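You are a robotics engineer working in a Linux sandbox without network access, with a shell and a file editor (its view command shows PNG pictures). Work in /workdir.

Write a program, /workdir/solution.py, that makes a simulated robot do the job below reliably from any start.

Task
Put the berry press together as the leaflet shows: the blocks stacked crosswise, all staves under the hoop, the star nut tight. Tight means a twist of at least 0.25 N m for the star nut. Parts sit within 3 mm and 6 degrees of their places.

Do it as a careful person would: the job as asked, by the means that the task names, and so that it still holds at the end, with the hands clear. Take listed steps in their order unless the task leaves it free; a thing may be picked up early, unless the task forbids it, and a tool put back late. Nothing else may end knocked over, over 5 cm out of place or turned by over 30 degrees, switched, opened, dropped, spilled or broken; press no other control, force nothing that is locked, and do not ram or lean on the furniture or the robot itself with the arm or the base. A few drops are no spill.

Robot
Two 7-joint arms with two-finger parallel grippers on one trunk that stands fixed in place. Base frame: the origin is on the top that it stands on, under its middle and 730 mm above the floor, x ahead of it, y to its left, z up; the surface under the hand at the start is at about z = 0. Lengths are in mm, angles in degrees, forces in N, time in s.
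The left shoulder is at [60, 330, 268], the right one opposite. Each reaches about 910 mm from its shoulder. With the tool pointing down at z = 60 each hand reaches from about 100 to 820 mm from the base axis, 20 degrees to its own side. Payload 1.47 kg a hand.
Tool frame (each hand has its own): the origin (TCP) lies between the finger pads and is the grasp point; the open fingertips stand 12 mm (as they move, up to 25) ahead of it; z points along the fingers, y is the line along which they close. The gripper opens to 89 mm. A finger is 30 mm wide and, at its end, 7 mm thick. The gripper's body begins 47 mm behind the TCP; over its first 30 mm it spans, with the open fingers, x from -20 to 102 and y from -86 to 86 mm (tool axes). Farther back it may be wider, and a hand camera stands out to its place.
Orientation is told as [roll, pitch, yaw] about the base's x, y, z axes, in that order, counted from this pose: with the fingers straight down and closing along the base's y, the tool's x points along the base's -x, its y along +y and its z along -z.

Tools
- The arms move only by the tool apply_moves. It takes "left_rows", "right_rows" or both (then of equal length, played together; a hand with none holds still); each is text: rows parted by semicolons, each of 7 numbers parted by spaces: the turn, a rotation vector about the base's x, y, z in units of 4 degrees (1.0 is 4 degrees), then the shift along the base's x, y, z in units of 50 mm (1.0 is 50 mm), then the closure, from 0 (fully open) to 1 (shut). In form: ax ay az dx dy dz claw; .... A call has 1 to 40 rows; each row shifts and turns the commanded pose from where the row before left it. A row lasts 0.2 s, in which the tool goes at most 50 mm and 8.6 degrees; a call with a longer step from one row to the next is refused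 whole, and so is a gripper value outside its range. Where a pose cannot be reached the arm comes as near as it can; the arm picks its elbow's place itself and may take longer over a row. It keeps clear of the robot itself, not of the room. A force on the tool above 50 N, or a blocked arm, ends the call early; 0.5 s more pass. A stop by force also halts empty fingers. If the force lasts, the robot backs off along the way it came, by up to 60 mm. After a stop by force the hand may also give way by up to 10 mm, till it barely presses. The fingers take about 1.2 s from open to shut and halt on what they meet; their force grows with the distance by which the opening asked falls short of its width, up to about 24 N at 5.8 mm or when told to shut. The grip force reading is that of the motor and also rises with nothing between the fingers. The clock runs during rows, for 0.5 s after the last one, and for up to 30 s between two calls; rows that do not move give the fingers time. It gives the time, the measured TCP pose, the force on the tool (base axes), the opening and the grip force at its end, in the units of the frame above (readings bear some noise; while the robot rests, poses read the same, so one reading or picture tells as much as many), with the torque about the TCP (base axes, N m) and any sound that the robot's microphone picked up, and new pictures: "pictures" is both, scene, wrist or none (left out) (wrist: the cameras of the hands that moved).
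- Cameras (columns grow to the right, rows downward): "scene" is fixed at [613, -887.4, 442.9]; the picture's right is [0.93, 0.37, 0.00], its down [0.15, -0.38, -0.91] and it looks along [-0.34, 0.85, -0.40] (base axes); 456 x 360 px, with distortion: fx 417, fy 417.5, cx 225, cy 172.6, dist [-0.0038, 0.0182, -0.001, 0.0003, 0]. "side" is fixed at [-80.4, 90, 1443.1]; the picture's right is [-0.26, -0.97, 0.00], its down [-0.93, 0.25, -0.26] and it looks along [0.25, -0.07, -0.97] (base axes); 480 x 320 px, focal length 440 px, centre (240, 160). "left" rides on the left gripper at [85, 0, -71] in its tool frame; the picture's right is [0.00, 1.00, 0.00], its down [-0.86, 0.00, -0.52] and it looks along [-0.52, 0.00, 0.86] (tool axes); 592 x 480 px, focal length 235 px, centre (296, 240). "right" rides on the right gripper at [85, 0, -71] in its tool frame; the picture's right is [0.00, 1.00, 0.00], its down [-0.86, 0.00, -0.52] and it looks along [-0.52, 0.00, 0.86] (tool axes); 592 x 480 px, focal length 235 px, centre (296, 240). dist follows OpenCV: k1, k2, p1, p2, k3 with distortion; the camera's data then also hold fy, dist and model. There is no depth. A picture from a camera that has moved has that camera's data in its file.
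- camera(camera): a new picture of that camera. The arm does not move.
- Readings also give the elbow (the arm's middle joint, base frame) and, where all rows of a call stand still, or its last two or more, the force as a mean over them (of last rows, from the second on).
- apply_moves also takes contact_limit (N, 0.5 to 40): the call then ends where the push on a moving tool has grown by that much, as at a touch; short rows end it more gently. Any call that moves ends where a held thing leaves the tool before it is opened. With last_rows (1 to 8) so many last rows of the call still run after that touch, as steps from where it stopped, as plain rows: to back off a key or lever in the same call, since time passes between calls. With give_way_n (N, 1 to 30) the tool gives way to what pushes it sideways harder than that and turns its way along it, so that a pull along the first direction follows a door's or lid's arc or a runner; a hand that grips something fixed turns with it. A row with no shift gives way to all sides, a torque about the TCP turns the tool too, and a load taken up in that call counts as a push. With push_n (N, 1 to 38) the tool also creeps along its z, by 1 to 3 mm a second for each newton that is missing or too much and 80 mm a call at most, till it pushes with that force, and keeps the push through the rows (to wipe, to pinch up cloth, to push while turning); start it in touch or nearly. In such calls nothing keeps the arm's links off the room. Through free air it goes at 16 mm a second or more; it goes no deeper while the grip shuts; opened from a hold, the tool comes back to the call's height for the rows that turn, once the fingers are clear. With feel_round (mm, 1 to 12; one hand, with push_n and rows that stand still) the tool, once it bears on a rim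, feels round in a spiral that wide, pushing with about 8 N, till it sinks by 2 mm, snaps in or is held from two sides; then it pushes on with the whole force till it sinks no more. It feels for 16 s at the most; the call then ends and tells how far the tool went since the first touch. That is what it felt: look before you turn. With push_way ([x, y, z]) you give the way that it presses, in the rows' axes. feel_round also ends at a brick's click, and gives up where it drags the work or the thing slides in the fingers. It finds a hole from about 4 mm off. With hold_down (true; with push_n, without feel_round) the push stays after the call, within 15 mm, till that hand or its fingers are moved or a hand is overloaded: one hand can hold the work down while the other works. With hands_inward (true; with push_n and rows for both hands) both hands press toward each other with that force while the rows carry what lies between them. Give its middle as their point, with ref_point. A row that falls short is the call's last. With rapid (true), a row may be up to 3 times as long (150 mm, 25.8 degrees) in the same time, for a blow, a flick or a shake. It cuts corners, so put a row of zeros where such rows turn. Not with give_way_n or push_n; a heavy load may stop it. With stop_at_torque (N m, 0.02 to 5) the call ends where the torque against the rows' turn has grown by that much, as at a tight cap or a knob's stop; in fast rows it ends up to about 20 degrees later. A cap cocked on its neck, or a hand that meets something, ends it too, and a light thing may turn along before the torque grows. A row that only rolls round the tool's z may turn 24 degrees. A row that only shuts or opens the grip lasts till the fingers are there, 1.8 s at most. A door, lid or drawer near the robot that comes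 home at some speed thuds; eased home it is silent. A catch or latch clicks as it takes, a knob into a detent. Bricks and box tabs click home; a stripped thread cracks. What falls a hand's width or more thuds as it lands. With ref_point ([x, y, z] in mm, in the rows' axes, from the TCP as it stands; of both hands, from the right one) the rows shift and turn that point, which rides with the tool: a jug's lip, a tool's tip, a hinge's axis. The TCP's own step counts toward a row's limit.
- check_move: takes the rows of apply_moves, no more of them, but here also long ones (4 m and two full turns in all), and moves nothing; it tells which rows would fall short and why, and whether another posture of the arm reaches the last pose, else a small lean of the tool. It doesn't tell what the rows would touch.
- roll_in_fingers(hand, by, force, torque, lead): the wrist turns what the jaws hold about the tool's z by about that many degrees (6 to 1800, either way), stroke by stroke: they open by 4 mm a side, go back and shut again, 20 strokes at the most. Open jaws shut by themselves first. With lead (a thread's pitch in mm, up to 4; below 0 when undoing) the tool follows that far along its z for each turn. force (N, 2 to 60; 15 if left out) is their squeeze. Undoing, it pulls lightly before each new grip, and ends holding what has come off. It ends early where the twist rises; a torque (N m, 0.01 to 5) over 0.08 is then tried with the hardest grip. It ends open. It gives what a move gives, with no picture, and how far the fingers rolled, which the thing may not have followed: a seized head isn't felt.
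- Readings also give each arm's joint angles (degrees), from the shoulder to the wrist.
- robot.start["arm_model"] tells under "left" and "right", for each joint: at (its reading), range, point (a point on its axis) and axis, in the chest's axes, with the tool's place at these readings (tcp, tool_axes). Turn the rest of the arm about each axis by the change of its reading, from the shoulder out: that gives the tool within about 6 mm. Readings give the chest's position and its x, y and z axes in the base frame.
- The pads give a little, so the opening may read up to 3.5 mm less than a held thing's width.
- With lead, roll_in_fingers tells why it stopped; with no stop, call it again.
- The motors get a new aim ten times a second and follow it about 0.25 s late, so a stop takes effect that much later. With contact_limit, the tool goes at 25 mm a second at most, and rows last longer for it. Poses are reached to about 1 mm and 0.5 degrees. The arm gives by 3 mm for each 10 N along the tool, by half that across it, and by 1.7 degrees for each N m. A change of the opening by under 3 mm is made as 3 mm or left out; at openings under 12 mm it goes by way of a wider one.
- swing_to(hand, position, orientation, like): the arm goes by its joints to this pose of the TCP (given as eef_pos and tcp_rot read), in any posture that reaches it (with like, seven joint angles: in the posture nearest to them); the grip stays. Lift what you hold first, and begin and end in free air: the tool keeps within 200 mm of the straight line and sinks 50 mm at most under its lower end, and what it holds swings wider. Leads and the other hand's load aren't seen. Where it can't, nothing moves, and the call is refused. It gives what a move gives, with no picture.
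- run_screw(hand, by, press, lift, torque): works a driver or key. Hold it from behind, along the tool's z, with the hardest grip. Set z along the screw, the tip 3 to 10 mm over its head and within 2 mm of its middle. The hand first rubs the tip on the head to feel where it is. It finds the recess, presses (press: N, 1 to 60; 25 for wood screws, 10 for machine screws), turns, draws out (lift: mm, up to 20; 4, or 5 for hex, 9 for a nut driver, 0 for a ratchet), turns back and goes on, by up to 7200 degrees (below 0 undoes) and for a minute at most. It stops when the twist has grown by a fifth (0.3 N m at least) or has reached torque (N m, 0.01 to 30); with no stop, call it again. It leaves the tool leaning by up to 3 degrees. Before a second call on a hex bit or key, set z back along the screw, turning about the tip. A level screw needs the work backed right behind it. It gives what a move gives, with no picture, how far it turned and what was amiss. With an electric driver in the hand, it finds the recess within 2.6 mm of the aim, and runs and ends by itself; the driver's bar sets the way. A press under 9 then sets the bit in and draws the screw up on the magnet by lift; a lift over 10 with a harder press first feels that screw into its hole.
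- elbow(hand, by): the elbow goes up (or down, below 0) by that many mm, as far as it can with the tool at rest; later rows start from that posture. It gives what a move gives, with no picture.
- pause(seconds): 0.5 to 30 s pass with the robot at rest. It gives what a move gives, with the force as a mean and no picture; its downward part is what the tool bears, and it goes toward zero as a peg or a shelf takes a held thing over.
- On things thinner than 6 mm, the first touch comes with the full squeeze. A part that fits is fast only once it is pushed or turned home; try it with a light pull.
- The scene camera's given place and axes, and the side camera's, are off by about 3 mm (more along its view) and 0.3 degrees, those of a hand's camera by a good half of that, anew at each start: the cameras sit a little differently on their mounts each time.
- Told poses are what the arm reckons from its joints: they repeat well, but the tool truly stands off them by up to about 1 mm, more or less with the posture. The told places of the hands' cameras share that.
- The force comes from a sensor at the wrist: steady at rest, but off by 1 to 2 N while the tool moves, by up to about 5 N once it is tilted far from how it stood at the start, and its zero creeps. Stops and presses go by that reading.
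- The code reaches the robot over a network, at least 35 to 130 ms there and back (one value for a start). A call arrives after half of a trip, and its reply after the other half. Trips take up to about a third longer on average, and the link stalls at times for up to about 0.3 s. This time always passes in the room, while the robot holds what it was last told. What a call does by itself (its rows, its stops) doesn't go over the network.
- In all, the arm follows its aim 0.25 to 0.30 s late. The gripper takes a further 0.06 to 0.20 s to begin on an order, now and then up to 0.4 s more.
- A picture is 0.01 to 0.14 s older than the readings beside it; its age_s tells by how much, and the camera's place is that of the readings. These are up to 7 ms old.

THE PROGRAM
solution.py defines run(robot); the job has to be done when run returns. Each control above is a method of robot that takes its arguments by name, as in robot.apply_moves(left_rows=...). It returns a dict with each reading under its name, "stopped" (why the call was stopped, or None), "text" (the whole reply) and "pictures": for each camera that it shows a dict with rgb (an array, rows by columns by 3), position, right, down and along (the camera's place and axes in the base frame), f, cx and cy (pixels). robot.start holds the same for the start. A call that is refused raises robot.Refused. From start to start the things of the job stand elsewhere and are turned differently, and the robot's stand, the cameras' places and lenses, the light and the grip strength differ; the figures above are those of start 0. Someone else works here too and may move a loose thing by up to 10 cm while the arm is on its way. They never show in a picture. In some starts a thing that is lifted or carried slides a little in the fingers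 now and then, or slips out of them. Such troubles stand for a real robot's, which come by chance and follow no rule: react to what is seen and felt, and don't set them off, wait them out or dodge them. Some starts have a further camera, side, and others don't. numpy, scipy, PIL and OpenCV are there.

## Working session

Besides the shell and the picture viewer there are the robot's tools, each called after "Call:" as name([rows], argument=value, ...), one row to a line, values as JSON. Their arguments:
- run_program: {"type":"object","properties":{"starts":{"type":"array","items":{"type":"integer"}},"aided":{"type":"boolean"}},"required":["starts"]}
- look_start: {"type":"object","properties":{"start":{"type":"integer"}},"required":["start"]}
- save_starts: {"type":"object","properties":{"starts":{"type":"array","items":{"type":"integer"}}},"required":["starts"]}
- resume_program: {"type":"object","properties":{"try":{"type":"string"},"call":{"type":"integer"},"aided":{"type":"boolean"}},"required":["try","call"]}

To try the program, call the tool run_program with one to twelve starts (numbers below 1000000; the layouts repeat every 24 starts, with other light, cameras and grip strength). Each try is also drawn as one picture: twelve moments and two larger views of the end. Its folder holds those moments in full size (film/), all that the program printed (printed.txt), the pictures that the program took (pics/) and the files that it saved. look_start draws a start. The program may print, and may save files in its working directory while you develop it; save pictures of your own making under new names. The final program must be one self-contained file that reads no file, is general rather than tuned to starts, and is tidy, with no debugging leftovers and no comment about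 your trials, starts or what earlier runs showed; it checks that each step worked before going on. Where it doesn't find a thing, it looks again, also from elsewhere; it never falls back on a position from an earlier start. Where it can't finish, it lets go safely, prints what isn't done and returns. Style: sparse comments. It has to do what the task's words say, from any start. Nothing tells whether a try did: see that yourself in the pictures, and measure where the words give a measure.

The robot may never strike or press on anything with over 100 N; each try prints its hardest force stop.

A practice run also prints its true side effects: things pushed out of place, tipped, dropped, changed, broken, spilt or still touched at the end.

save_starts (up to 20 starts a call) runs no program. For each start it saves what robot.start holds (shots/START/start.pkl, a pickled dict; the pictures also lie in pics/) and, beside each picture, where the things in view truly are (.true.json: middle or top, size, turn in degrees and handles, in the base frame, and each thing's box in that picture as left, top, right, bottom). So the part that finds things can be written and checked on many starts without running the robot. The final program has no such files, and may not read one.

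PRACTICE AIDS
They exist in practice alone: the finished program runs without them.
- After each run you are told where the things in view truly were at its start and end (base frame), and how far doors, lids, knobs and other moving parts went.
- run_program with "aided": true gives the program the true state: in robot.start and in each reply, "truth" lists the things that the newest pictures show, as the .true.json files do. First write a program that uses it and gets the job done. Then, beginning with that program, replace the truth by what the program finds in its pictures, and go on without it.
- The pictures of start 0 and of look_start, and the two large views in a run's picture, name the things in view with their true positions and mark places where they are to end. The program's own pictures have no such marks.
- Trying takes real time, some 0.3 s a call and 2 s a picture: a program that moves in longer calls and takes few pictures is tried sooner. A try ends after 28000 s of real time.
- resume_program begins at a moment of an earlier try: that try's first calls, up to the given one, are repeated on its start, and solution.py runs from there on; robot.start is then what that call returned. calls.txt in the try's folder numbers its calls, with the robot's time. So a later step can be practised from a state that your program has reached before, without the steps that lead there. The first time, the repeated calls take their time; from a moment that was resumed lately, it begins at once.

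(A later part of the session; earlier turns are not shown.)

```bash
cd /workdir && cat src/j_job.py
```

```text
# ---------------------------------------------------------------- the job

PATIENCE = 20
PECKS = np.r_[[vec(0, 0, 0)], polar(1.4, (0, 180, 90, 270)), polar(2.8, (0, 180)), polar(2, (45, 135, 225, 315)), polar(2.8, (90, 270))]


class Job:
    def __init__(self, robot):
        self.robot, self.scene = robot, Scene()
        self.arms = [Arm(robot, name) for name in HANDS]
        self.planner = Planner(self.arms, self.scene)
        self.pilot = Pilot(self.planner)
        self.watch = Watch(self.arms, self.scene, self.pilot)
        self.doubts, self.tries, self.tight = [], 0, False

    def work(self):
        self.watch.survey()
        attempts = collections.Counter()
        while self.scene.undone():
            progress = sum(bool(thing.seat) for thing in self.scene.parts)
            attempts[progress] += 1
            if attempts[progress] > PATIENCE:
                raise Trouble(f'no headway with the {self.scene.undone()[0].name}')
            try:
                self.recover()
                if self.scene.undone():
                    self.step(self.scene.undone()[0])
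            except Lost as lost:
                self.doubts.append(lost.things)
            except Trouble:
                pass

    def let_go(self):
        """Puts down what is still held and takes the hands away."""
        for arm in self.arms:
            for _ in range(3):
                with contextlib.suppress(Trouble):
                    if arm.load and not arm.empty:
                        self.put(arm, self.planner.put_down(arm, []))
        for arm in self.arms:
            with contextlib.suppress(Trouble):
                self.pilot.park(arm)

    def recover(self):
        """Notes what has slipped out of a hand, and finds what is no longer where it was."""
        for arm in self.arms:
            if arm.load:
                arm.grip(0)
                if arm.empty:
                    self.doubts.append([arm.load])
                    self.scene.things.remove(arm.load)
                    arm.load = None
        if self.doubts and not any(arm.load for arm in self.arms):
            self.watch.find_missing([thing.middle for things in self.doubts for thing in things])
            self.doubts.clear()

    def step(self, stage):
        for arm in self.arms:
            if arm.load:
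                self.tries += 1
                wanted = arm.load.shape is stage.shape and self.tries < 4 and not self.doubts and not self.scene.intruders(arm.load)
                return self.put(arm, self.planner.put_down(arm, self.scene.goals(stage) if wanted else []))
        move, self.tries = self.plan(stage), 0
        self.pick(move)
        self.put(move.arm, move.put)

    def plan(self, stage):
        scene, planner = self.scene, self.planner
        things = [thing for thing in scene.all(stage.shape) if not thing.seat]
        if not things:
            raise Lost([])
        intruders = scene.intruders()
        for margin in (3, 1, -1):
            if intruders:
                move = planner.clear_press(intruders, stage, margin)
            else:
                move = planner.next_move(things, scene.goals(stage), margin)
            if move:
                return move
        for arm in self.arms:
            arm.shunned.clear()
        raise Lost(intruders or things)

    def pick(self, move):
        arm, thing, way = move.arm, move.thing, move.pick
        width = way.grasp.width
        thing.pose = way.pose
        with arm.trying(way.hand):
            self.pilot.fly(arm, way.top, way.joints)
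            if not arm.reaches(backed_off(way.hand), way.hand):
                raise Trouble(f'the {thing.shape.name} is out of reach this way')
        views = [arm.look()]
        self.watch.confirm(arm, views[0])
        arm.set_opening(way.opening)
        with arm.trying(way.hand):
            arm.go(backed_off(way.hand), contact_limit=8)
            views.append(arm.look())
            self.watch.refine(thing, views)
            hand = thing.pose @ way.grasp.pose
            if self.planner.space(arm, [thing]).gap(hand, width, way.opening) < min(0, way.gap - 1):
                raise Trouble(f'no room for the fingers at the {thing.shape.name}')
            arm.move(backed_off(hand, 35), backed_off(hand, 10), hand, pace=(5, 5, 2.5), contact_limit=4)
            if arm.pose.gap(hand)[0] > 3:
                raise Lost([thing])
            arm.grip(0)
            if not -5 < arm.opening - width < 3:
                arm.grip(way.opening)
                raise Lost([thing])
        arm.load, arm.hold, arm.width, arm.taken = thing, arm.pose.inv() @ thing.pose, arm.opening, way
        arm.hold.t[1] = way.grasp.pose.inv().t[1]
        thing.seat, thing.moves = None, thing.moves + 1
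        near = backed_off(arm.aim)
        arm.go(backed_off(arm.aim, 24), near, raised(near, arm.carried), pace=(6, 15, 25))

    def put(self, arm, way):
        thing, stage, seat = arm.load, ASIDE, None
        if isinstance(way.pose, Goal):
            stage, seat = way.pose.stage, way.pose.seat
        screwed = seat and thing.shape is NUT
        way = wound_back(way) if screwed else way
        with arm.trying(way.hand):
            self.pilot.fly(arm, way.top, way.joints)
            if not arm.reaches(way.hand):
                raise Trouble(f'the {thing.shape.name} cannot be put down this way')
        target = self.line_up(arm, way, stage)
        self.lower(arm, target, stage)
        if screwed:
            self.screw_on(arm, seat)
        else:
            self.release(arm, way, target)
            self.check(arm, thing, seat)

    def line_up(self, arm, way, stage):
        """Brings the load over its place by sight, and gives the pose that it is to have there."""
        thing, target = arm.load, way.pose.shifted(-EZ * stage.drop)
        in_press = self.scene.press.pose.inv() @ target
        space = self.planner.space(arm, [thing])
        for look in range(4):
            view = arm.look()
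            self.watch.follow_load(arm, view)
            if stage is not ASIDE:
                target = self.watch.refine_press([view]) @ in_press
            elif not look and not self.doubts:
                self.watch.confirm(arm, view)
            hand = target @ arm.hold.inv()
            lowest = hand.shifted(EZ * stage.drop)
            if max(lowest.gap(way.hand)) > 2.5:
                if min(space.gap(lowest, way.grasp.width, way.opening), space.ground_gap(lowest, way.grasp.width)) < 0:
                    raise Trouble(f'the {thing.shape.name} has slid in the fingers')
            hover = hand.shifted(EZ * stage.hover)
            error = max(arm.pose.gap(hover))
            if error > 0.4:
                arm.go(arm.corrected(hover) if look else hover, contact_limit=8)
            if error < 2:
                break
        return target

    def lower(self, arm, target, stage):
        """Feels the load down into its place, trying all round where it catches on an edge."""
        tare, start = arm.force, arm.aim
        floor = start.t[2] - (arm.load.pose.t[2] - target.t[2]) - 8
        for peck in PECKS @ turn(EZ, heading(start.R[:, 0])).T:
            if peck.any():
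                above = arm.aim.shifted(EZ * 2.5)
                arm.go(above, Pose((*(start.t + peck)[:2], above.t[2]), start.R), pace=3)
            while True:
                before = arm.pose.t[2]
                free = arm.shift(EZ * (floor - arm.aim.t[2]), pace=1.3, contact_limit=3.5)
                if arm.empty:
                    raise Trouble(f'the {arm.load.shape.name} has slipped out')
                side = (arm.force - tare) * (1, 1, 0)
                if norm(side) > 1.5:
                    arm.shift(unit(side) * min(1.5, norm(side) / 5))
                if free or arm.load.pose.t[2] - target.t[2] < stage.drop:
                    return
                if before - arm.pose.t[2] < 1 or norm(side) < 1.5 and peck.any():
                    break
            if not stage.guided:
                return
        raise Trouble(f'the {arm.load.shape.name} does not go in')

    @staticmethod
    def release(arm, way, target):
        thing, arm.load = arm.load, None
        thing.pose, thing.level = Pose((*thing.pose.t[:2], target.t[2]), target.R), True
        arm.grip(way.opening)
        arm.go(backed_off(arm.aim, 24), backed_off(arm.aim), pace=(6, 13))

    def check(self, arm, thing, seat):
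        """Looks how the thing has come to lie; from all round, if it is not plainly in its seat."""
        views, released = [arm.look()], thing.pose
        if self.watch.review(thing, views) and thing.level:
            if not seat or np.less(misfit(thing, self.watch.refine_press(views) @ seat), GOOD_FIT).all():
                thing.seat = seat
                return
        thing.pose, thing.level = released, True
        if seat:
            self.watch.audit(self.watch.press_views(arm))
        if not seat or not self.watch.complete():
            raise Lost([thing])

    def screw_on(self, arm, seat):
        nut = arm.load
        start = arm.pose
        for _ in range(7):
            if not arm.move(arm.aim.turned(turn(EZ, -40), nut.pose.t), push_n=4, stop_at_torque=0.3):
                break
        held_at = arm.pose.t[2]
        arm.shift(EZ * 5, pace=1, contact_limit=4)
        if arm.pose.t[2] > held_at + 3:
            raise Trouble('the star nut did not take the thread')
        arm.load = None
        for _ in range(6):
            arm.read(self.robot.roll_in_fingers(hand=arm.name, by=900, force=20, torque=0.5, lead=1.5))
            if 'rose to the torque' in (arm.stopped or ''):
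                self.tight = True
                break
        arm.aim, arm.claw = arm.pose, 1 - arm.opening / FULL_OPENING
        arm.go(backed_off(arm.aim), pace=8)
        nut.pose, nut.seat = self.scene.press.pose @ seat, seat


def wound_back(way):
    """The same way with the wrist turned back, so that it has nearly a whole turn ahead."""
    back = way.joints[6] + 155
    spin = turn(EZ, back), way.pose.t
    wound = Way(way.pose.turned(*spin), way.grasp, way.cost)
    wound.opening, wound.top, wound.joints = way.opening, way.top.turned(*spin), way.joints - back * np.eye(7)[6]
    return wound


ASIDE = Stage('aside', None, [], 12, 0, guided=False)


def run(robot):
    job = Job(robot)
    try:
        job.work()
    except Trouble as trouble:
        print(f'Stopped: {trouble}. Not done:', ', '.join(stage.name for stage in job.scene.undone()))
    job.let_go()
```

```bash
cd /workdir && cat src/i_watch.py
```

```text
# ---------------------------------------------------------------- keeping watch

def station(x, y, pitch, yaw=0.0):
    R = hand_down(yaw, pitch)
    return Pose(vec(x, y, 330) - R @ CAMERA, R)


def stations(rows, ys, yaw):
    """A round of places to look from, there and back along the rows, on either side."""
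    return [station(x, side * y, pitch, side * yaw) for side in (1, -1)
            for k, (x, pitch) in enumerate(rows) for y in ys[::(-1) ** k]]


ROUNDS = [stations(((240, 35), (400, 12), (520, 25)), (410, 270, 130), 0),
          stations(((200, 40), (330, 30), (480, 15)), (480, 340, 200, 50), -30),
          stations(((280, 50), (420, -10)), (450, 300, 150, 20), 35)]
CALIBRATING_SIGHTS = (330, 0, 20), (230, 5, 30), (240, 35, -50), (230, 20, -110), (230, 10, 110), (320, 20, -60)
CHECKING_SIGHTS = (235, 25, -10), (235, 25, -90), (235, 25, -170), (235, -25, -90), (225, 0, -90)
TABLE = vec(-90, -600), vec(800, 600)
PRESS_FLOORS = 32, 43, 55, 81, 105

SLID = vec(4, 4, 0.15, 0.01, 0.01, 4)
NUDGED = vec(2, 2, 0.4, 0.6, 0.6, 2)
STANDING = vec(3, 3, 0.6, 0.2, 0.2, 0.6)
LOOSE = vec(3, 3, 3, 4, 4, 4)
HELD = vec(0.6, 0.4, 0.5, 0.15, 0.2, 0.7)
SLIPPED = vec(6, 0.8, 6, 2, 8, 3)


def there(thing, doubt=1.0):
    return thing.score > doubt * (0.21 if thing.shape is NUT else 0.32)


class Watch:
    """Finds the things and keeps the scene up to date."""

    def __init__(self, arms, scene, pilot):
        self.arms, self.scene, self.pilot = arms, scene, pilot
        self.reported = set()

    def others(self, thing):
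        return [other for other in self.scene.things if other is not thing]

    def tour(self, poses, arm=None):
        views = []
        for pose in poses:
            looker = arm or self.arms[int(pose.t[1] < 0)]
            if hand_gap(self.pilot.planner.space(looker).points, pose, FULL_OPENING) > 8 and self.pilot.visit(looker, raised(pose)):
                if looker.opening < FULL_OPENING - 5:
                    looker.grip(FULL_OPENING)
                if pose.t[2] < looker.aim.t[2] - 3:
                    looker.go(pose, contact_limit=8)
                views.append(looker.look())
        return views

    def round_press(self, arm, sights, height):
        """Views of the press, each from a distance, a slant and a bearing."""
        poses = []
        for distance, slant, bearing in sights:
            R = hand_down(bearing * arm.side, 23 - slant)
            eye = self.scene.press.pose(height * EZ) - distance * turn(EZ, bearing * arm.side) @ turn(EY, -slant) @ -EZ
            poses.append(Pose(eye - R @ CAMERA, R))
        return self.tour(poses, arm)

    def press_views(self, arm=None):
        arm = arm or self.arms[int(self.scene.press.pose.t[1] < 0)]
        return self.round_press(arm, CHECKING_SIGHTS, 85)

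    def survey(self):
        scene, views = self.scene, []
        for poses in ROUNDS:
            views += self.tour(poses)
            search = Search(views, TABLE)
            scene.things += self.find_press(search) if scene.missing(PRESS) else []
            scene.things += search.find(UNDERLAY, 1, scene.things) if scene.missing(UNDERLAY) else []
            if not scene.missing(PRESS) and not scene.missing(UNDERLAY):
                break
        else:
            raise Trouble('the press was not found')
        close = [view for arm in self.arms[::-1] for view in self.round_press(arm, CALIBRATING_SIGHTS, RING_TOP)]
        calibrate([scene.press], views + close, [], [LEVEL])
        balance(views, scene.mat)
        found = self.search(self.over_table(views))
        things = [thing for thing in scene.things if thing.shape is not STAND]
        scene.shift_press(scene.press.pose)
        scene.mat.pose.t[2] = 0
        calibrate(things, views + close, scene.things, [SLIDING if t.shape in (PRESS, UNDERLAY) else ANY for t in things])
        for thing in found:
            self.settle(thing, views)
        if not self.complete():
            self.find_missing(rounds=ROUNDS[1:], views=views)

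    def find_press(self, search):
        """The press, turned so that its spout matches too."""
        found = search.find(PRESS, 1, self.scene.all(STAND))
        rivals = [Thing(PRESS, press.pose @ spin) for press in found for spin in spins(36)]
        for rival in rivals:
            fit(rival, search.views, (), LEVEL, (4, 3, 2))
        return sorted(rivals, key=lambda rival: rival.score)[-1:]

    def complete(self):
        return not any(self.scene.missing(shape) for shape in (RACK, BOARD, *PARTS))

    def over_table(self, views):
        middle = self.scene.mat.pose.t[:2]
        return Search(views, (middle - (400, 480), middle + (345, 480)))

    def over_press(self, views):
        middle = self.scene.press.pose.t[:2]
        return Search(views, (middle - 125, middle + 125), PRESS_FLOORS)

    def search(self, search, shapes=(RACK, BOARD, *PARTS)):
        """Adds the missing things that the search turns up."""
        scene, count = self.scene, len(self.scene.things)
        for shape in shapes:
            if scene.missing(shape) and len(search.views) > 2:
                scene.things += search.find(shape, scene.missing(shape), scene.things)
        return scene.things[count:]

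    def settle(self, thing, views):
        """Refines the pose, and lays the thing level if it looks so."""
        others = self.others(thing)
        fit(thing, views, others, LOOSE, (3, 2, 2))
        if thing.shape is BLOCK:
            polish(thing, views, others)
        righting = lying(thing.pose.R) @ thing.pose.R.T
        thing.level = False
        if norm(rotvec(righting)) < 5:
            rival = Thing(thing.shape, thing.pose.turned(righting, thing.middle))
            drop = rival.skin[:, 2].min() - self.scene.ground(rival.skin).max()
            rival.pose = rival.pose.shifted(-EZ * drop * (abs(drop) < 4))
            fit(rival, views, others, SLID, (3, 2, 2))
            if rival.score > thing.score - 0.025:
                thing.pose, thing.score, thing.level = rival.pose, rival.score, True

    def gone(self, things, views, doubt=1.0):
        """Those of the things that these views should show, and don't."""
        gone = []
        for thing in things:
            near = [view for view in views if norm(view.pose.t - thing.middle) < 400]
            if near and not thing.seat and thing.shape not in (STAND, UNDERLAY, BOARD):
                probe = Thing(thing.shape, thing.pose)
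                match = fit(probe, near, self.others(thing), NUDGED, (3, 2, 2))
                if match.coverage > 0.3 and not there(probe, doubt):
                    gone.append(thing)
        return gone

    def confirm(self, arm, view):
        """Makes sure that nothing under the hand has been moved."""
        if arm.load:
            view.mask(arm.load.skin)
        near = [thing for thing in self.scene.parts if thing is not arm.load and (thing, thing.moves) not in self.reported
                and norm((thing.middle - arm.pose.t)[:2]) < 200]
        gone = self.gone(near, [view], 0.7)
        if gone:
            self.reported.update((thing, thing.moves) for thing in gone)
            raise Lost(gone)

    def refine(self, thing, views):
        before = thing.pose
        fit(thing, views, self.scene.things, SLID if thing.level else NUDGED, (6, 5, 4, 3, 2, 2))
        if not there(thing):
            thing.pose = before
            raise Lost([thing])

    def review(self, thing, views):
        """Refines the pose, also if the thing has tilted; false if it is not there."""
        others, rival = self.others(thing), Thing(thing.shape, thing.pose)
        fit(thing, views, others, SLID if thing.level else NUDGED, (5, 4, 3, 2, 2))
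        fit(rival, views, others, ANY, (8, 8, 6, 4, 3, 2, 2))
        if rival.score > max(thing.score + 0.12, 0.45) and max(misfit(rival, thing.pose)) > 3.5:
            thing.pose, thing.score, thing.level = rival.pose, rival.score, False
        return there(thing, 0.8)

    def refine_press(self, views):
        """The pose of the press as these views show it."""
        press = self.scene.press
        probe = Thing(PRESS, press.pose)
        fit(probe, views, self.others(press), STANDING, (5, 4, 3, 2, 2))
        if not there(probe):
            raise Lost([press])
        self.scene.shift_press(probe.pose)
        return probe.pose

    def follow_load(self, arm, view):
        """Finds how the load sits in the fingers, also after it has slid."""
        thing, tool = arm.load, view.tool
        others, start = self.others(thing), thing.pose

        def held(pose, spread=HELD):
            probe = Thing(thing.shape, pose)
            return fit(probe, [view], others, spread, (6, 5, 4, 3, 2, 2), tool.R)

        best, gain = held(start), 0.2
        firm, downs = best, (-EZ, -tool.R @ arm.taken.hand.R[2])
        for down in downs[:1 + (angle(*downs) > 8)] if len(firm.index) else ():
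            slides = [Match(Thing(thing.shape, start.shifted(depth * down)), [view], others) for depth in np.arange(4, 24, 0.75)]
            slides = sorted((slide for slide in slides if len(slide.index)), key=lambda slide: -slide.measure(2).score_along(down))
            for slid in (held(slide.thing.pose) for slide in slides[:3]):
                better = slid.score_along(down) - firm.score_along(down)
                if better > gain and slid.score > firm.score - 0.02:
                    best, gain = slid, better
        if not there(best.thing, 0.7):
            pads = tool(EZ * (reach(arm.opening) - 10))
            slips = [start.turned(turn(tool.R[:, 1], a), pads).shifted(tool.R @ vec(x, 0, z))
                     for x in range(-12, 13, 2) for z in range(-6, 22, 3) for a in range(-30, 31, 3)]
            scores = rough_scores([view], thing.shape, np.array([p.t for p in slips]), np.array([p.R for p in slips]))
            slipped = max((held(slips[k], SLIPPED) for k in np.argsort(-scores)[:6]), key=lambda match: match.thing.score)
            best = slipped if slipped.thing.score > 0.45 else best
        thing.pose, thing.score = best.thing.pose, best.thing.score
        arm.hold = tool.inv() @ thing.pose

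    def audit(self, views):
        """Checks the parts that lie open in the press, and looks there for missing ones."""
        scene = self.scene
        press = self.refine_press(views)
        for thing in scene.exposed():
            if len(Match(thing, views, scene.things).index) > 60 and not self.review(thing, views):
                scene.things.remove(thing)
        for thing in self.search(self.over_press(views), PARTS):
            self.settle(thing, views)
        scene.assign_seats(press)

    def find_missing(self, places=(), rounds=ROUNDS, views=()):
        """Looks for what has moved or is missing: near these places first, then all over, then from elsewhere."""
        scene, tours, views = self.scene, list(rounds), list(views)
        if len(places):
            near = [pose for pose in tours[0] if norm(np.array(places)[:, :2] - pose(CAMERA)[:2]).min() < 250]
            tours[:1] = near, [pose for pose in tours[0] if pose not in near]
        for k, poses in enumerate(tours):
            views += self.tour(poses)
            gone = self.gone(scene.things, views)
            for press in self.find_press(Search(views, TABLE)) if scene.press in gone else ():
                scene.shift_press(press.pose)
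            scene.things = [thing for thing in scene.things if thing not in gone or thing.shape is PRESS]
            for thing in self.search(self.over_table(views)):
                self.settle(thing, views)
            by_press = any(norm((place - scene.press.pose.t)[:2]) < 170 for place in places)
            if not k and (by_press or not self.complete()):
                self.audit(self.press_views())
            if self.complete():
                return
```

```bash
cd /workdir && cat src/f_plan.py
```

```text
# ---------------------------------------------------------------- grasps

class Grasp:
    """The hand's pose in a thing's frame. A final grasp may also set the thing into the press."""

    def __init__(self, pose, width, cost=0.0, final=True):
        self.pose, self.width, self.cost, self.final = pose, width, cost, final


def pinches(anchor, closing, tilts, depth, width, cost=0.0, final=True, down=-EZ):
    """Grasps with the fingertips so deep past the anchor, leaning by each tilt."""
    for tilt in tilts:
        approach = turn(closing, tilt) @ down
        R = np.c_[np.cross(closing, approach), closing, approach]
        yield Grasp(hand_at(vec(*anchor) + depth * approach, R, width), width, cost, final)


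def both_ways(*values):
    return sorted({sign * value for value in values for sign in (1, -1)})


def stave_grasps():
    yield from pinches((0, 0, 39), EY, [0], 11, 12)
    yield from pinches((0, 0, 39), EY, both_ways(12, 24), 11, 12, 2)
    for z, cost in ((28, 2), (12, 3), (40, 5)):
        yield from pinches((0, 0, z), EY, both_ways(30, 45, 60, 90), 4, 12, cost, False)
        yield from pinches((0, 0, z), EX, both_ways(0, 15, 30, 45), 4, 31, cost, False)
        for tilt in both_ways(30, 45, 60, 90):
            above = (13.5 * np.cos(np.radians(tilt)) - 3.5) * np.sign(tilt)
            yield from pinches((0, -above, z), EX, [tilt], 0, 31, cost + 1, False)


def block_grasps():
    for depth, cost in ((3, 0), (-2, 1.5)):
        yield from pinches((0, 0, 0), EX, both_ways(0, 15, 30, 45, 60), depth, 74, cost)
        for x in both_ways(0, 12, 24):
            yield from pinches((x, 0, 0), EY, both_ways(0, 15, 30, 45), depth, 22, cost + abs(x) / 12)
    for x, side in itertools.product(both_ways(0, 20), (1, -1)):
        yield from pinches((x, 0, 0), EZ, both_ways(0, 20, 40), -1, 26, 2, False, side * EY)


def plate_grasps():
    for side, closing in itertools.product((1, -1), (EY, -EY)):
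        yield from pinches((28 * side, 25, 10), closing, [0], 0, 48.3)
        yield from pinches((28 * side, 25, 11), closing, [12 * side * closing[1]], 0, 48.3, 3)
        yield from pinches((0, 25.5, 10), closing, [20 * side], 0, 50, 1, False)


def nut_grasps():
    yield from pinches((0, 0, 32), EY, [0], 0, 44)
    for closing, width in ((EY, 44), (EX, 49.5)):
        yield from pinches((0, 0, 38), closing, both_ways(20, 30, 45, 60, 90), 9, width, 2, False)


def spins(step):
    return [Pose(R=turn(EZ, yaw)) for yaw in range(0, 360, step)]


def flips(height):
    return [Pose(), Pose(height * EZ, turn(EY, 180))]


GRASPS = {STRAINER: [*pinches((-2.6, 0, 12), EY, [30], 0, 21), *pinches((2.6, 0, 12), EY, [-30], 0, 21, 3)],
          DISC: [*pinches((0, 0, 2.5), EY, [0], 0, 58), *pinches((-6, 0, 7), EY, [20], 0, 58, 3), *pinches((6, 0, 7), EY, [-20], 0, 58, 3)],
          HOOP: [*pinches((0, 66, 2), EY, [0], 0, 23), *pinches((0, 66, 2), -EY, [0], 0, 23)],
          PLATE: [*plate_grasps()], BLOCK: [*block_grasps()], STAVE: [*stave_grasps()], NUT: [*nut_grasps()]}
ROUND = (STRAINER, DISC, HOOP, NUT)
SPINS = {STRAINER: spins(15), PLATE: spins(360), BLOCK: spins(180), DISC: spins(15), STAVE: spins(180), HOOP: spins(12), NUT: spins(60)}
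FLIPS = {PLATE: flips(16), BLOCK: flips(0), DISC: flips(10), STAVE: flips(0)}


def twins(thing):
    """All the poses in which the thing looks as it does."""
    return [thing.pose @ flip @ spin for flip in FLIPS.get(thing.shape, [Pose()]) for spin in SPINS[thing.shape]]


def misfit(thing, seat):
    """How far the thing is from a seat, in mm and in degrees."""
    pose = min(twins(thing), key=lambda twin: twin.gap(seat)[1])
    distance = norm(pose(thing.shape.middle) - seat(thing.shape.middle))
    return distance, angle(pose.R[:, 2], seat.R[:, 2]) if thing.shape in ROUND else pose.gap(seat)[1]


# ---------------------------------------------------------------- planning

NEAR, CRUISE = 50.0, 168.0
STEEPEST, STEEPEST_IN_PRESS = 63.0, 35.0


def backed_off(hand, by=NEAR):
    """The hand drawn back as steeply as the thing between its fingers allows."""
    return hand.shifted(by * unit(EZ - hand.R[:, 1] * hand.R[2, 1]))


def raised(hand, carried=np.empty((0, 3))):
    """The hand lifted until it, and the points that it carries, pass over everything on the mat."""
    lowest = hand(np.r_[hand_corners(20).reshape(-1, 3), carried])[:, 2].min()
    return hand.shifted(EZ * max(0, CRUISE - lowest))


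def hand_gap(points, hand, opening, offsets=np.zeros((1, 3))):
    """The least distance between the points and the hand, when that is shifted by each of the offsets."""
    middles, halves = hand_boxes(opening)
    points = points[norm(points[:, :2] - hand(vec(20, 0, -70))[:2]) < 170]
    local = hand.local(points - offsets[:, None]).reshape(-1, 3)
    low, high = (middles - halves).min(0) - 30, (middles + halves).max(0) + 30
    local = local[((local > low) & (local < high)).all(1)].astype(np.float32)
    gaps = [30.0]
    for middle, half in zip(middles.astype(np.float32), halves.astype(np.float32)):
        near = local[np.abs(local[:, 2] - middle[2]) < half[2] + min(gaps)]
        gaps.append(box_distance(near - middle, half).min(initial=30))
    return min(gaps)


def steepest(pose):
    return STEEPEST_IN_PRESS if isinstance(pose, Goal) else STEEPEST


def crowding(gap, margin):
    return 25 * max(0, 1 - gap / (6 + 2 * margin)) ** 2


class Way:
    """A way down to a hand pose that has been checked for room."""

    def __init__(self, pose, grasp, cost):
        self.pose, self.grasp, self.cost = pose, grasp, cost
        self.hand = pose @ grasp.pose
        self.opening = self.gap = self.top = self.joints = None


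class Move:
    def __init__(self, arm, thing, pick, put):
        self.arm, self.thing, self.pick, self.put = arm, thing, pick, put
        self.cost = pick.cost + pick.grasp.cost + put.cost


class Space:
    """What one arm has to keep clear of."""

    def __init__(self, arm, points, scene):
        self.arm, self.points, self.scene = arm, points, scene

    def tall(self):
        return cKDTree(self.points[self.points[:, 2] > 100])

    def ground_gap(self, hand, width):
        tip = reach(width)
        ends = [(x, y * (width / 2 + 3), tip - z) for x, z in ((-15, 4), (-12, 0), (0, 0), (12, 0), (15, 4)) for y in (-1, 1)]
        points = hand(np.r_[ends, hand_corners(width)[2:].reshape(-1, 3)])
        return (points[:, 2] - self.scene.ground(points)).min()

    def gap(self, hand, width, opening):
        """The room round the open hand on its way down, and round the fingers as they close."""
        near = backed_off(hand)
        rise = np.arange(0, raised(near).t[2] - near.t[2] + 25, 25)
        offsets = np.r_[np.linspace(0, near.t - hand.t, 4, endpoint=False), near.t - hand.t + np.outer(rise, EZ)]
        return min(hand_gap(self.points, hand, opening, offsets), hand_gap(self.points, hand, width))

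    def link_gap(self, joints):
        return self.tall.query(links(self.arm.chain.forward(joints)[2])[:, -8:])[0].min(1) - LINK_RADIUS

    def ways(self, poses, grasp, shape):
        """Those ways to these poses of a thing in which the hand points down enough."""
        ways = []
        for pose in poses:
            R = pose.R @ grasp.pose.R
            tilt = angle(R[:, 2], -EZ)
            if tilt < steepest(pose) and abs(R[2, 1]) < 0.45:
                way = Way(pose, grasp, tilt / 15 + (tilt / 50) ** 4 + 3 * max(0, -R[2, 0]) + 10 * abs(R[2, 1]))
                if self.ground_gap(way.hand, grasp.width) > 1.2 and not any(max(way.hand.gap(bad)) < 20 for bad in self.arm.shunned):
                    way.top = raised(backed_off(way.hand), grasp.pose.local(shape.skin))
                    ways.append(way)
        return ways

    def within_reach(self, ways):
        if not ways:
            return []
        high, high_ok = self.arm.chain.solve([way.top for way in ways])
        low, low_ok = self.arm.chain.solve([way.hand for way in ways], high)
        gaps = self.link_gap(low)
        for way, joints, strain, gap in zip(ways, high, np.maximum(strains(high), strains(low)), gaps):
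            way.joints = joints
            way.cost += strain + crowding(gap, 6)
        ok = high_ok & low_ok & (gaps > 0) & (np.abs(high - low).max(1) < 70) & (low[:, 3] < 171)
        return sorted(itertools.compress(ways, ok), key=lambda way: way.cost)

    def clear(self, way, widenings, margin):
        """Chooses how far to open the fingers and adds the cost of that; false if there is no room."""
        best = np.inf
        for extra, cost in widenings:
            if cost < best:
                opening = min(FULL_OPENING, way.grasp.width + extra)
                gap = self.gap(way.hand, way.grasp.width, opening)
                if gap >= margin and cost + crowding(gap, margin) < best:
                    best, way.opening, way.gap = cost + crowding(gap, margin), opening, gap
        way.cost += best
        return np.isfinite(best)


def strains(joints):
    """A cost for postures near a joint's end, at full stretch or with the wrist straight."""
    q = np.abs(joints)
    excess = np.c_[(q[:, 6] - 120) / 25, (q[:, 4] - 100) / 30, (q[:, 3] - 158) / 5, (60 - q[:, 3]) / 12, (30 - joints[:, 5]) / 10]
    return np.sum(np.maximum(excess, 0) ** 2, 1) + q[:, 6] / 180 + q[:, 0] / 90


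PICK_WIDENINGS = ((22, 0), (15, 1), (9, 5))
PUT_WIDENINGS = ((12, 0), (7, 1))


def best_put(space, shape, grasp, goals, margin):
    best = None
    for way in space.within_reach(space.ways(goals, grasp, shape)):
        if best and way.cost > best.cost - 1:
            break
        if space.clear(way, PUT_WIDENINGS, margin) and (not best or way.cost < best.cost):
            best = way
    return best


def best_move(space, thing, goals, grasps, margin, put_margin, limit):
    """The cheapest way for this arm to take the thing to one of the goals, if there is one under the limit."""
    poses, best, puts = twins(thing), None, {}
    grasps = [g for g in grasps if any((goal.R @ g.pose.R)[2, 2] < -np.cos(np.radians(steepest(goal))) for goal in goals)]
    picks = [way for grasp in grasps for way in space.ways(poses, grasp, thing.shape)]
    for pick in sorted(space.within_reach(picks), key=lambda way: way.cost + way.grasp.cost):
        grasp = pick.grasp
        if pick.cost + grasp.cost + min((put.cost for put in puts.values() if put), default=0) > limit:
            break
        if puts.get(grasp, True) and space.clear(pick, PICK_WIDENINGS, margin) and pick.cost + grasp.cost < limit:
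            if grasp not in puts:
                puts[grasp] = best_put(space, thing.shape, grasp, goals, put_margin)
            if puts[grasp] and pick.cost + grasp.cost + puts[grasp].cost < limit:
                best = Move(space.arm, thing, pick, puts[grasp])
                limit = best.cost - 0.5
    return best


def lying(R):
    """The nearest turn in which one of the thing's axes is upright."""
    k = np.abs(R[2]).argmax()
    axis = R[:, k] * np.sign(R[2, k])
    return turn(np.cross(axis, EZ), angle(axis, EZ)) @ R


def upright(thing):
    return max(twin.R[2, 2] for twin in twins(thing)) > 0.9


def resting(shape, spot, R):
    """The poses in which a shape that is turned by R, and then about the vertical, rests on a spot."""
    lift = spot - R @ shape.middle
    lift[2] = spot[2] - (shape.skin @ R[2]).min()
    return [Pose(lift, R).turned(turn(EZ, yaw), spot) for yaw in range(0, 360, 30)]


class Planner:
    """Chooses the next thing to carry, and how."""

    def __init__(self, arms, scene):
        self.arms, self.scene = arms, scene

    def space(self, arm, without=()):
        other, = (a for a in self.arms if a is not arm)
        skins = [thing.skin for thing in self.scene.things if thing not in without]
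        return Space(arm, np.concatenate(skins + [other.home_skin]), self.scene)

    def spots(self, thing):
        """Free places on the mat, the roomiest and nearest first."""
        grid = self.scene.mat.pose(vec(*itertools.product(range(-120, 131, 10), range(-380, 381, 10), [MAT])))
        others = [t for t in self.scene.things if t is not thing and t.shape is not UNDERLAY]
        taken = np.concatenate([t.skin for t in others] + [[t.middle for t in others]])
        room = cKDTree(taken[:, :2]).query(grid[:, :2])[0] - np.abs(thing.shape.skin[:, :2]).max()
        liking = np.minimum(room, 65) - norm(grid - thing.middle) / 40
        liking[room < 10] = -np.inf
        spots = []
        while len(spots) < 6 and np.isfinite(liking.max()):
            spots.append(grid[liking.argmax()])
            liking[norm(grid - spots[-1]) < 100] = -np.inf
        return spots

    def covering(self, thing, without=()):
        """The loose things that lie over this one."""
        points = thing.pose(thing.shape.core)
        return [other for other in self.scene.parts if other is not thing and other not in without
                and hidden(points + 300 * EZ, points, [other]).any()]

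    def cheapest(self, things, goals, grasps, margins, without=()):
        best = None
        for thing in things:
            if self.covering(thing, without):
                continue
            for arm in sorted(self.arms, key=lambda arm: -arm.side * thing.middle[1]):
                space = self.space(arm, [thing, *without])
                best = best_move(space, thing, goals, grasps, *margins, best.cost - 0.5 if best else np.inf) or best
            if best and best.cost < 7:
                break
        return best

    def to_seat(self, things, goals, margin, without=()):
        grasps = [grasp for grasp in GRASPS[things[0].shape] if grasp.final]
        return self.cheapest(things, goals, grasps, (margin, 0.3), without)

    def aside(self, thing, margin, turns, goals=(), without=()):
        """A move to a free place; with goals, to one from which the thing can go on toward them."""
        for R in turns:
            for spot in self.spots(thing):
                poses = resting(thing.shape, spot, R)
                for _ in range(3):
                    move = self.cheapest([thing], poses, GRASPS[thing.shape], (margin, 3), without)
                    if not move:
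                        break
                    if not goals or self.goes_on(thing, move.put.pose, goals, without):
                        return move
                    poses = [pose for pose in poses if pose.gap(move.put.pose)[1] > 40]
        return None

    def goes_on(self, thing, pose, goals, without):
        real, thing.pose = thing.pose, pose
        move = self.to_seat([thing], goals, 3, without) if upright(thing) else self.aside(thing, 3, [np.eye(3)], (), without)
        thing.pose = real
        return move and move.cost < 25

    @staticmethod
    def turns(thing):
        """The ways to put the thing down: upright, as it lies, or halfway round if it is upside down."""
        R = lying(thing.pose.R)
        if upright(thing):
            return [np.eye(3)]
        return [np.eye(3), turn(EY, 90) if R[2, 2] < -0.9 else R]

    def next_move(self, things, goals, margin):
        """A move to a seat, or else one that makes it possible."""
        move = self.to_seat(things, goals, margin)
        if move and move.cost < 16:
            return move
        for thing in sorted(things, key=lambda thing: -thing.skin[:, 2].max()):
            if not upright(thing) and thing.moves < 6:
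                turning = self.aside(thing, margin, [np.eye(3)], goals)
                if turning and (not move or turning.cost < move.cost):
                    return turning
        for thing in things:
            move = move or thing.moves < 6 and self.make_room(thing, goals, margin)
        return move

    def make_room(self, thing, goals, margin, depth=2):
        """A move that puts the thing aside, or one of those that stand in the way of that."""
        move = self.aside(thing, margin, self.turns(thing), goals)
        if move or not depth:
            return move
        neighbours = sorted((t for t in self.scene.parts if t is not thing and not t.seat and t.moves < 4),
                            key=lambda t: norm(t.middle - thing.middle))[:5]
        for without in [[t] for t in neighbours] + [neighbours + self.covering(thing)]:
            wanted = goals and self.to_seat([thing], goals, margin, without)
            wanted = wanted or self.aside(thing, margin, self.turns(thing), (), without)
            for blocker in self.blockers(wanted, margin) if wanted else ():
                move = self.make_room(blocker, (), margin, depth - 1)
                if move:
                    return move
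        return None

    def blockers(self, move, margin):
        ways = (move.pick, move.put)
        return self.covering(move.thing) + [
            thing for thing in self.scene.parts if thing is not move.thing and not thing.seat
            and any(Space(move.arm, thing.skin, self.scene).gap(w.hand, w.grasp.width, w.opening) < margin + 3 for w in ways)]

    def clear_press(self, intruders, stage, margin):
        """A move that takes a stray part in the press to its seat, or out."""
        for thing in intruders:
            move = len(intruders) == 1 and thing.shape is stage.shape and self.to_seat([thing], self.scene.goals(stage), margin)
            move = move or self.aside(thing, margin, self.turns(thing))
            if move:
                return move
        return None

    def put_down(self, arm, goals):
        """A way to put the load down as it now sits in the fingers: at one of the goals, or aside, or back where it lay."""
        thing, space = arm.load, self.space(arm, [arm.load])
        grasp = Grasp(arm.hold.inv(), arm.width + 1)
        places = [resting(thing.shape, spot, R) for R in [np.eye(3), lying(thing.pose.R)] for spot in self.spots(thing)]
        for poses in [goals] + places:
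            way = best_put(space, thing.shape, grasp, poses, 0.3)
            if way:
                return way
        return arm.taken
```

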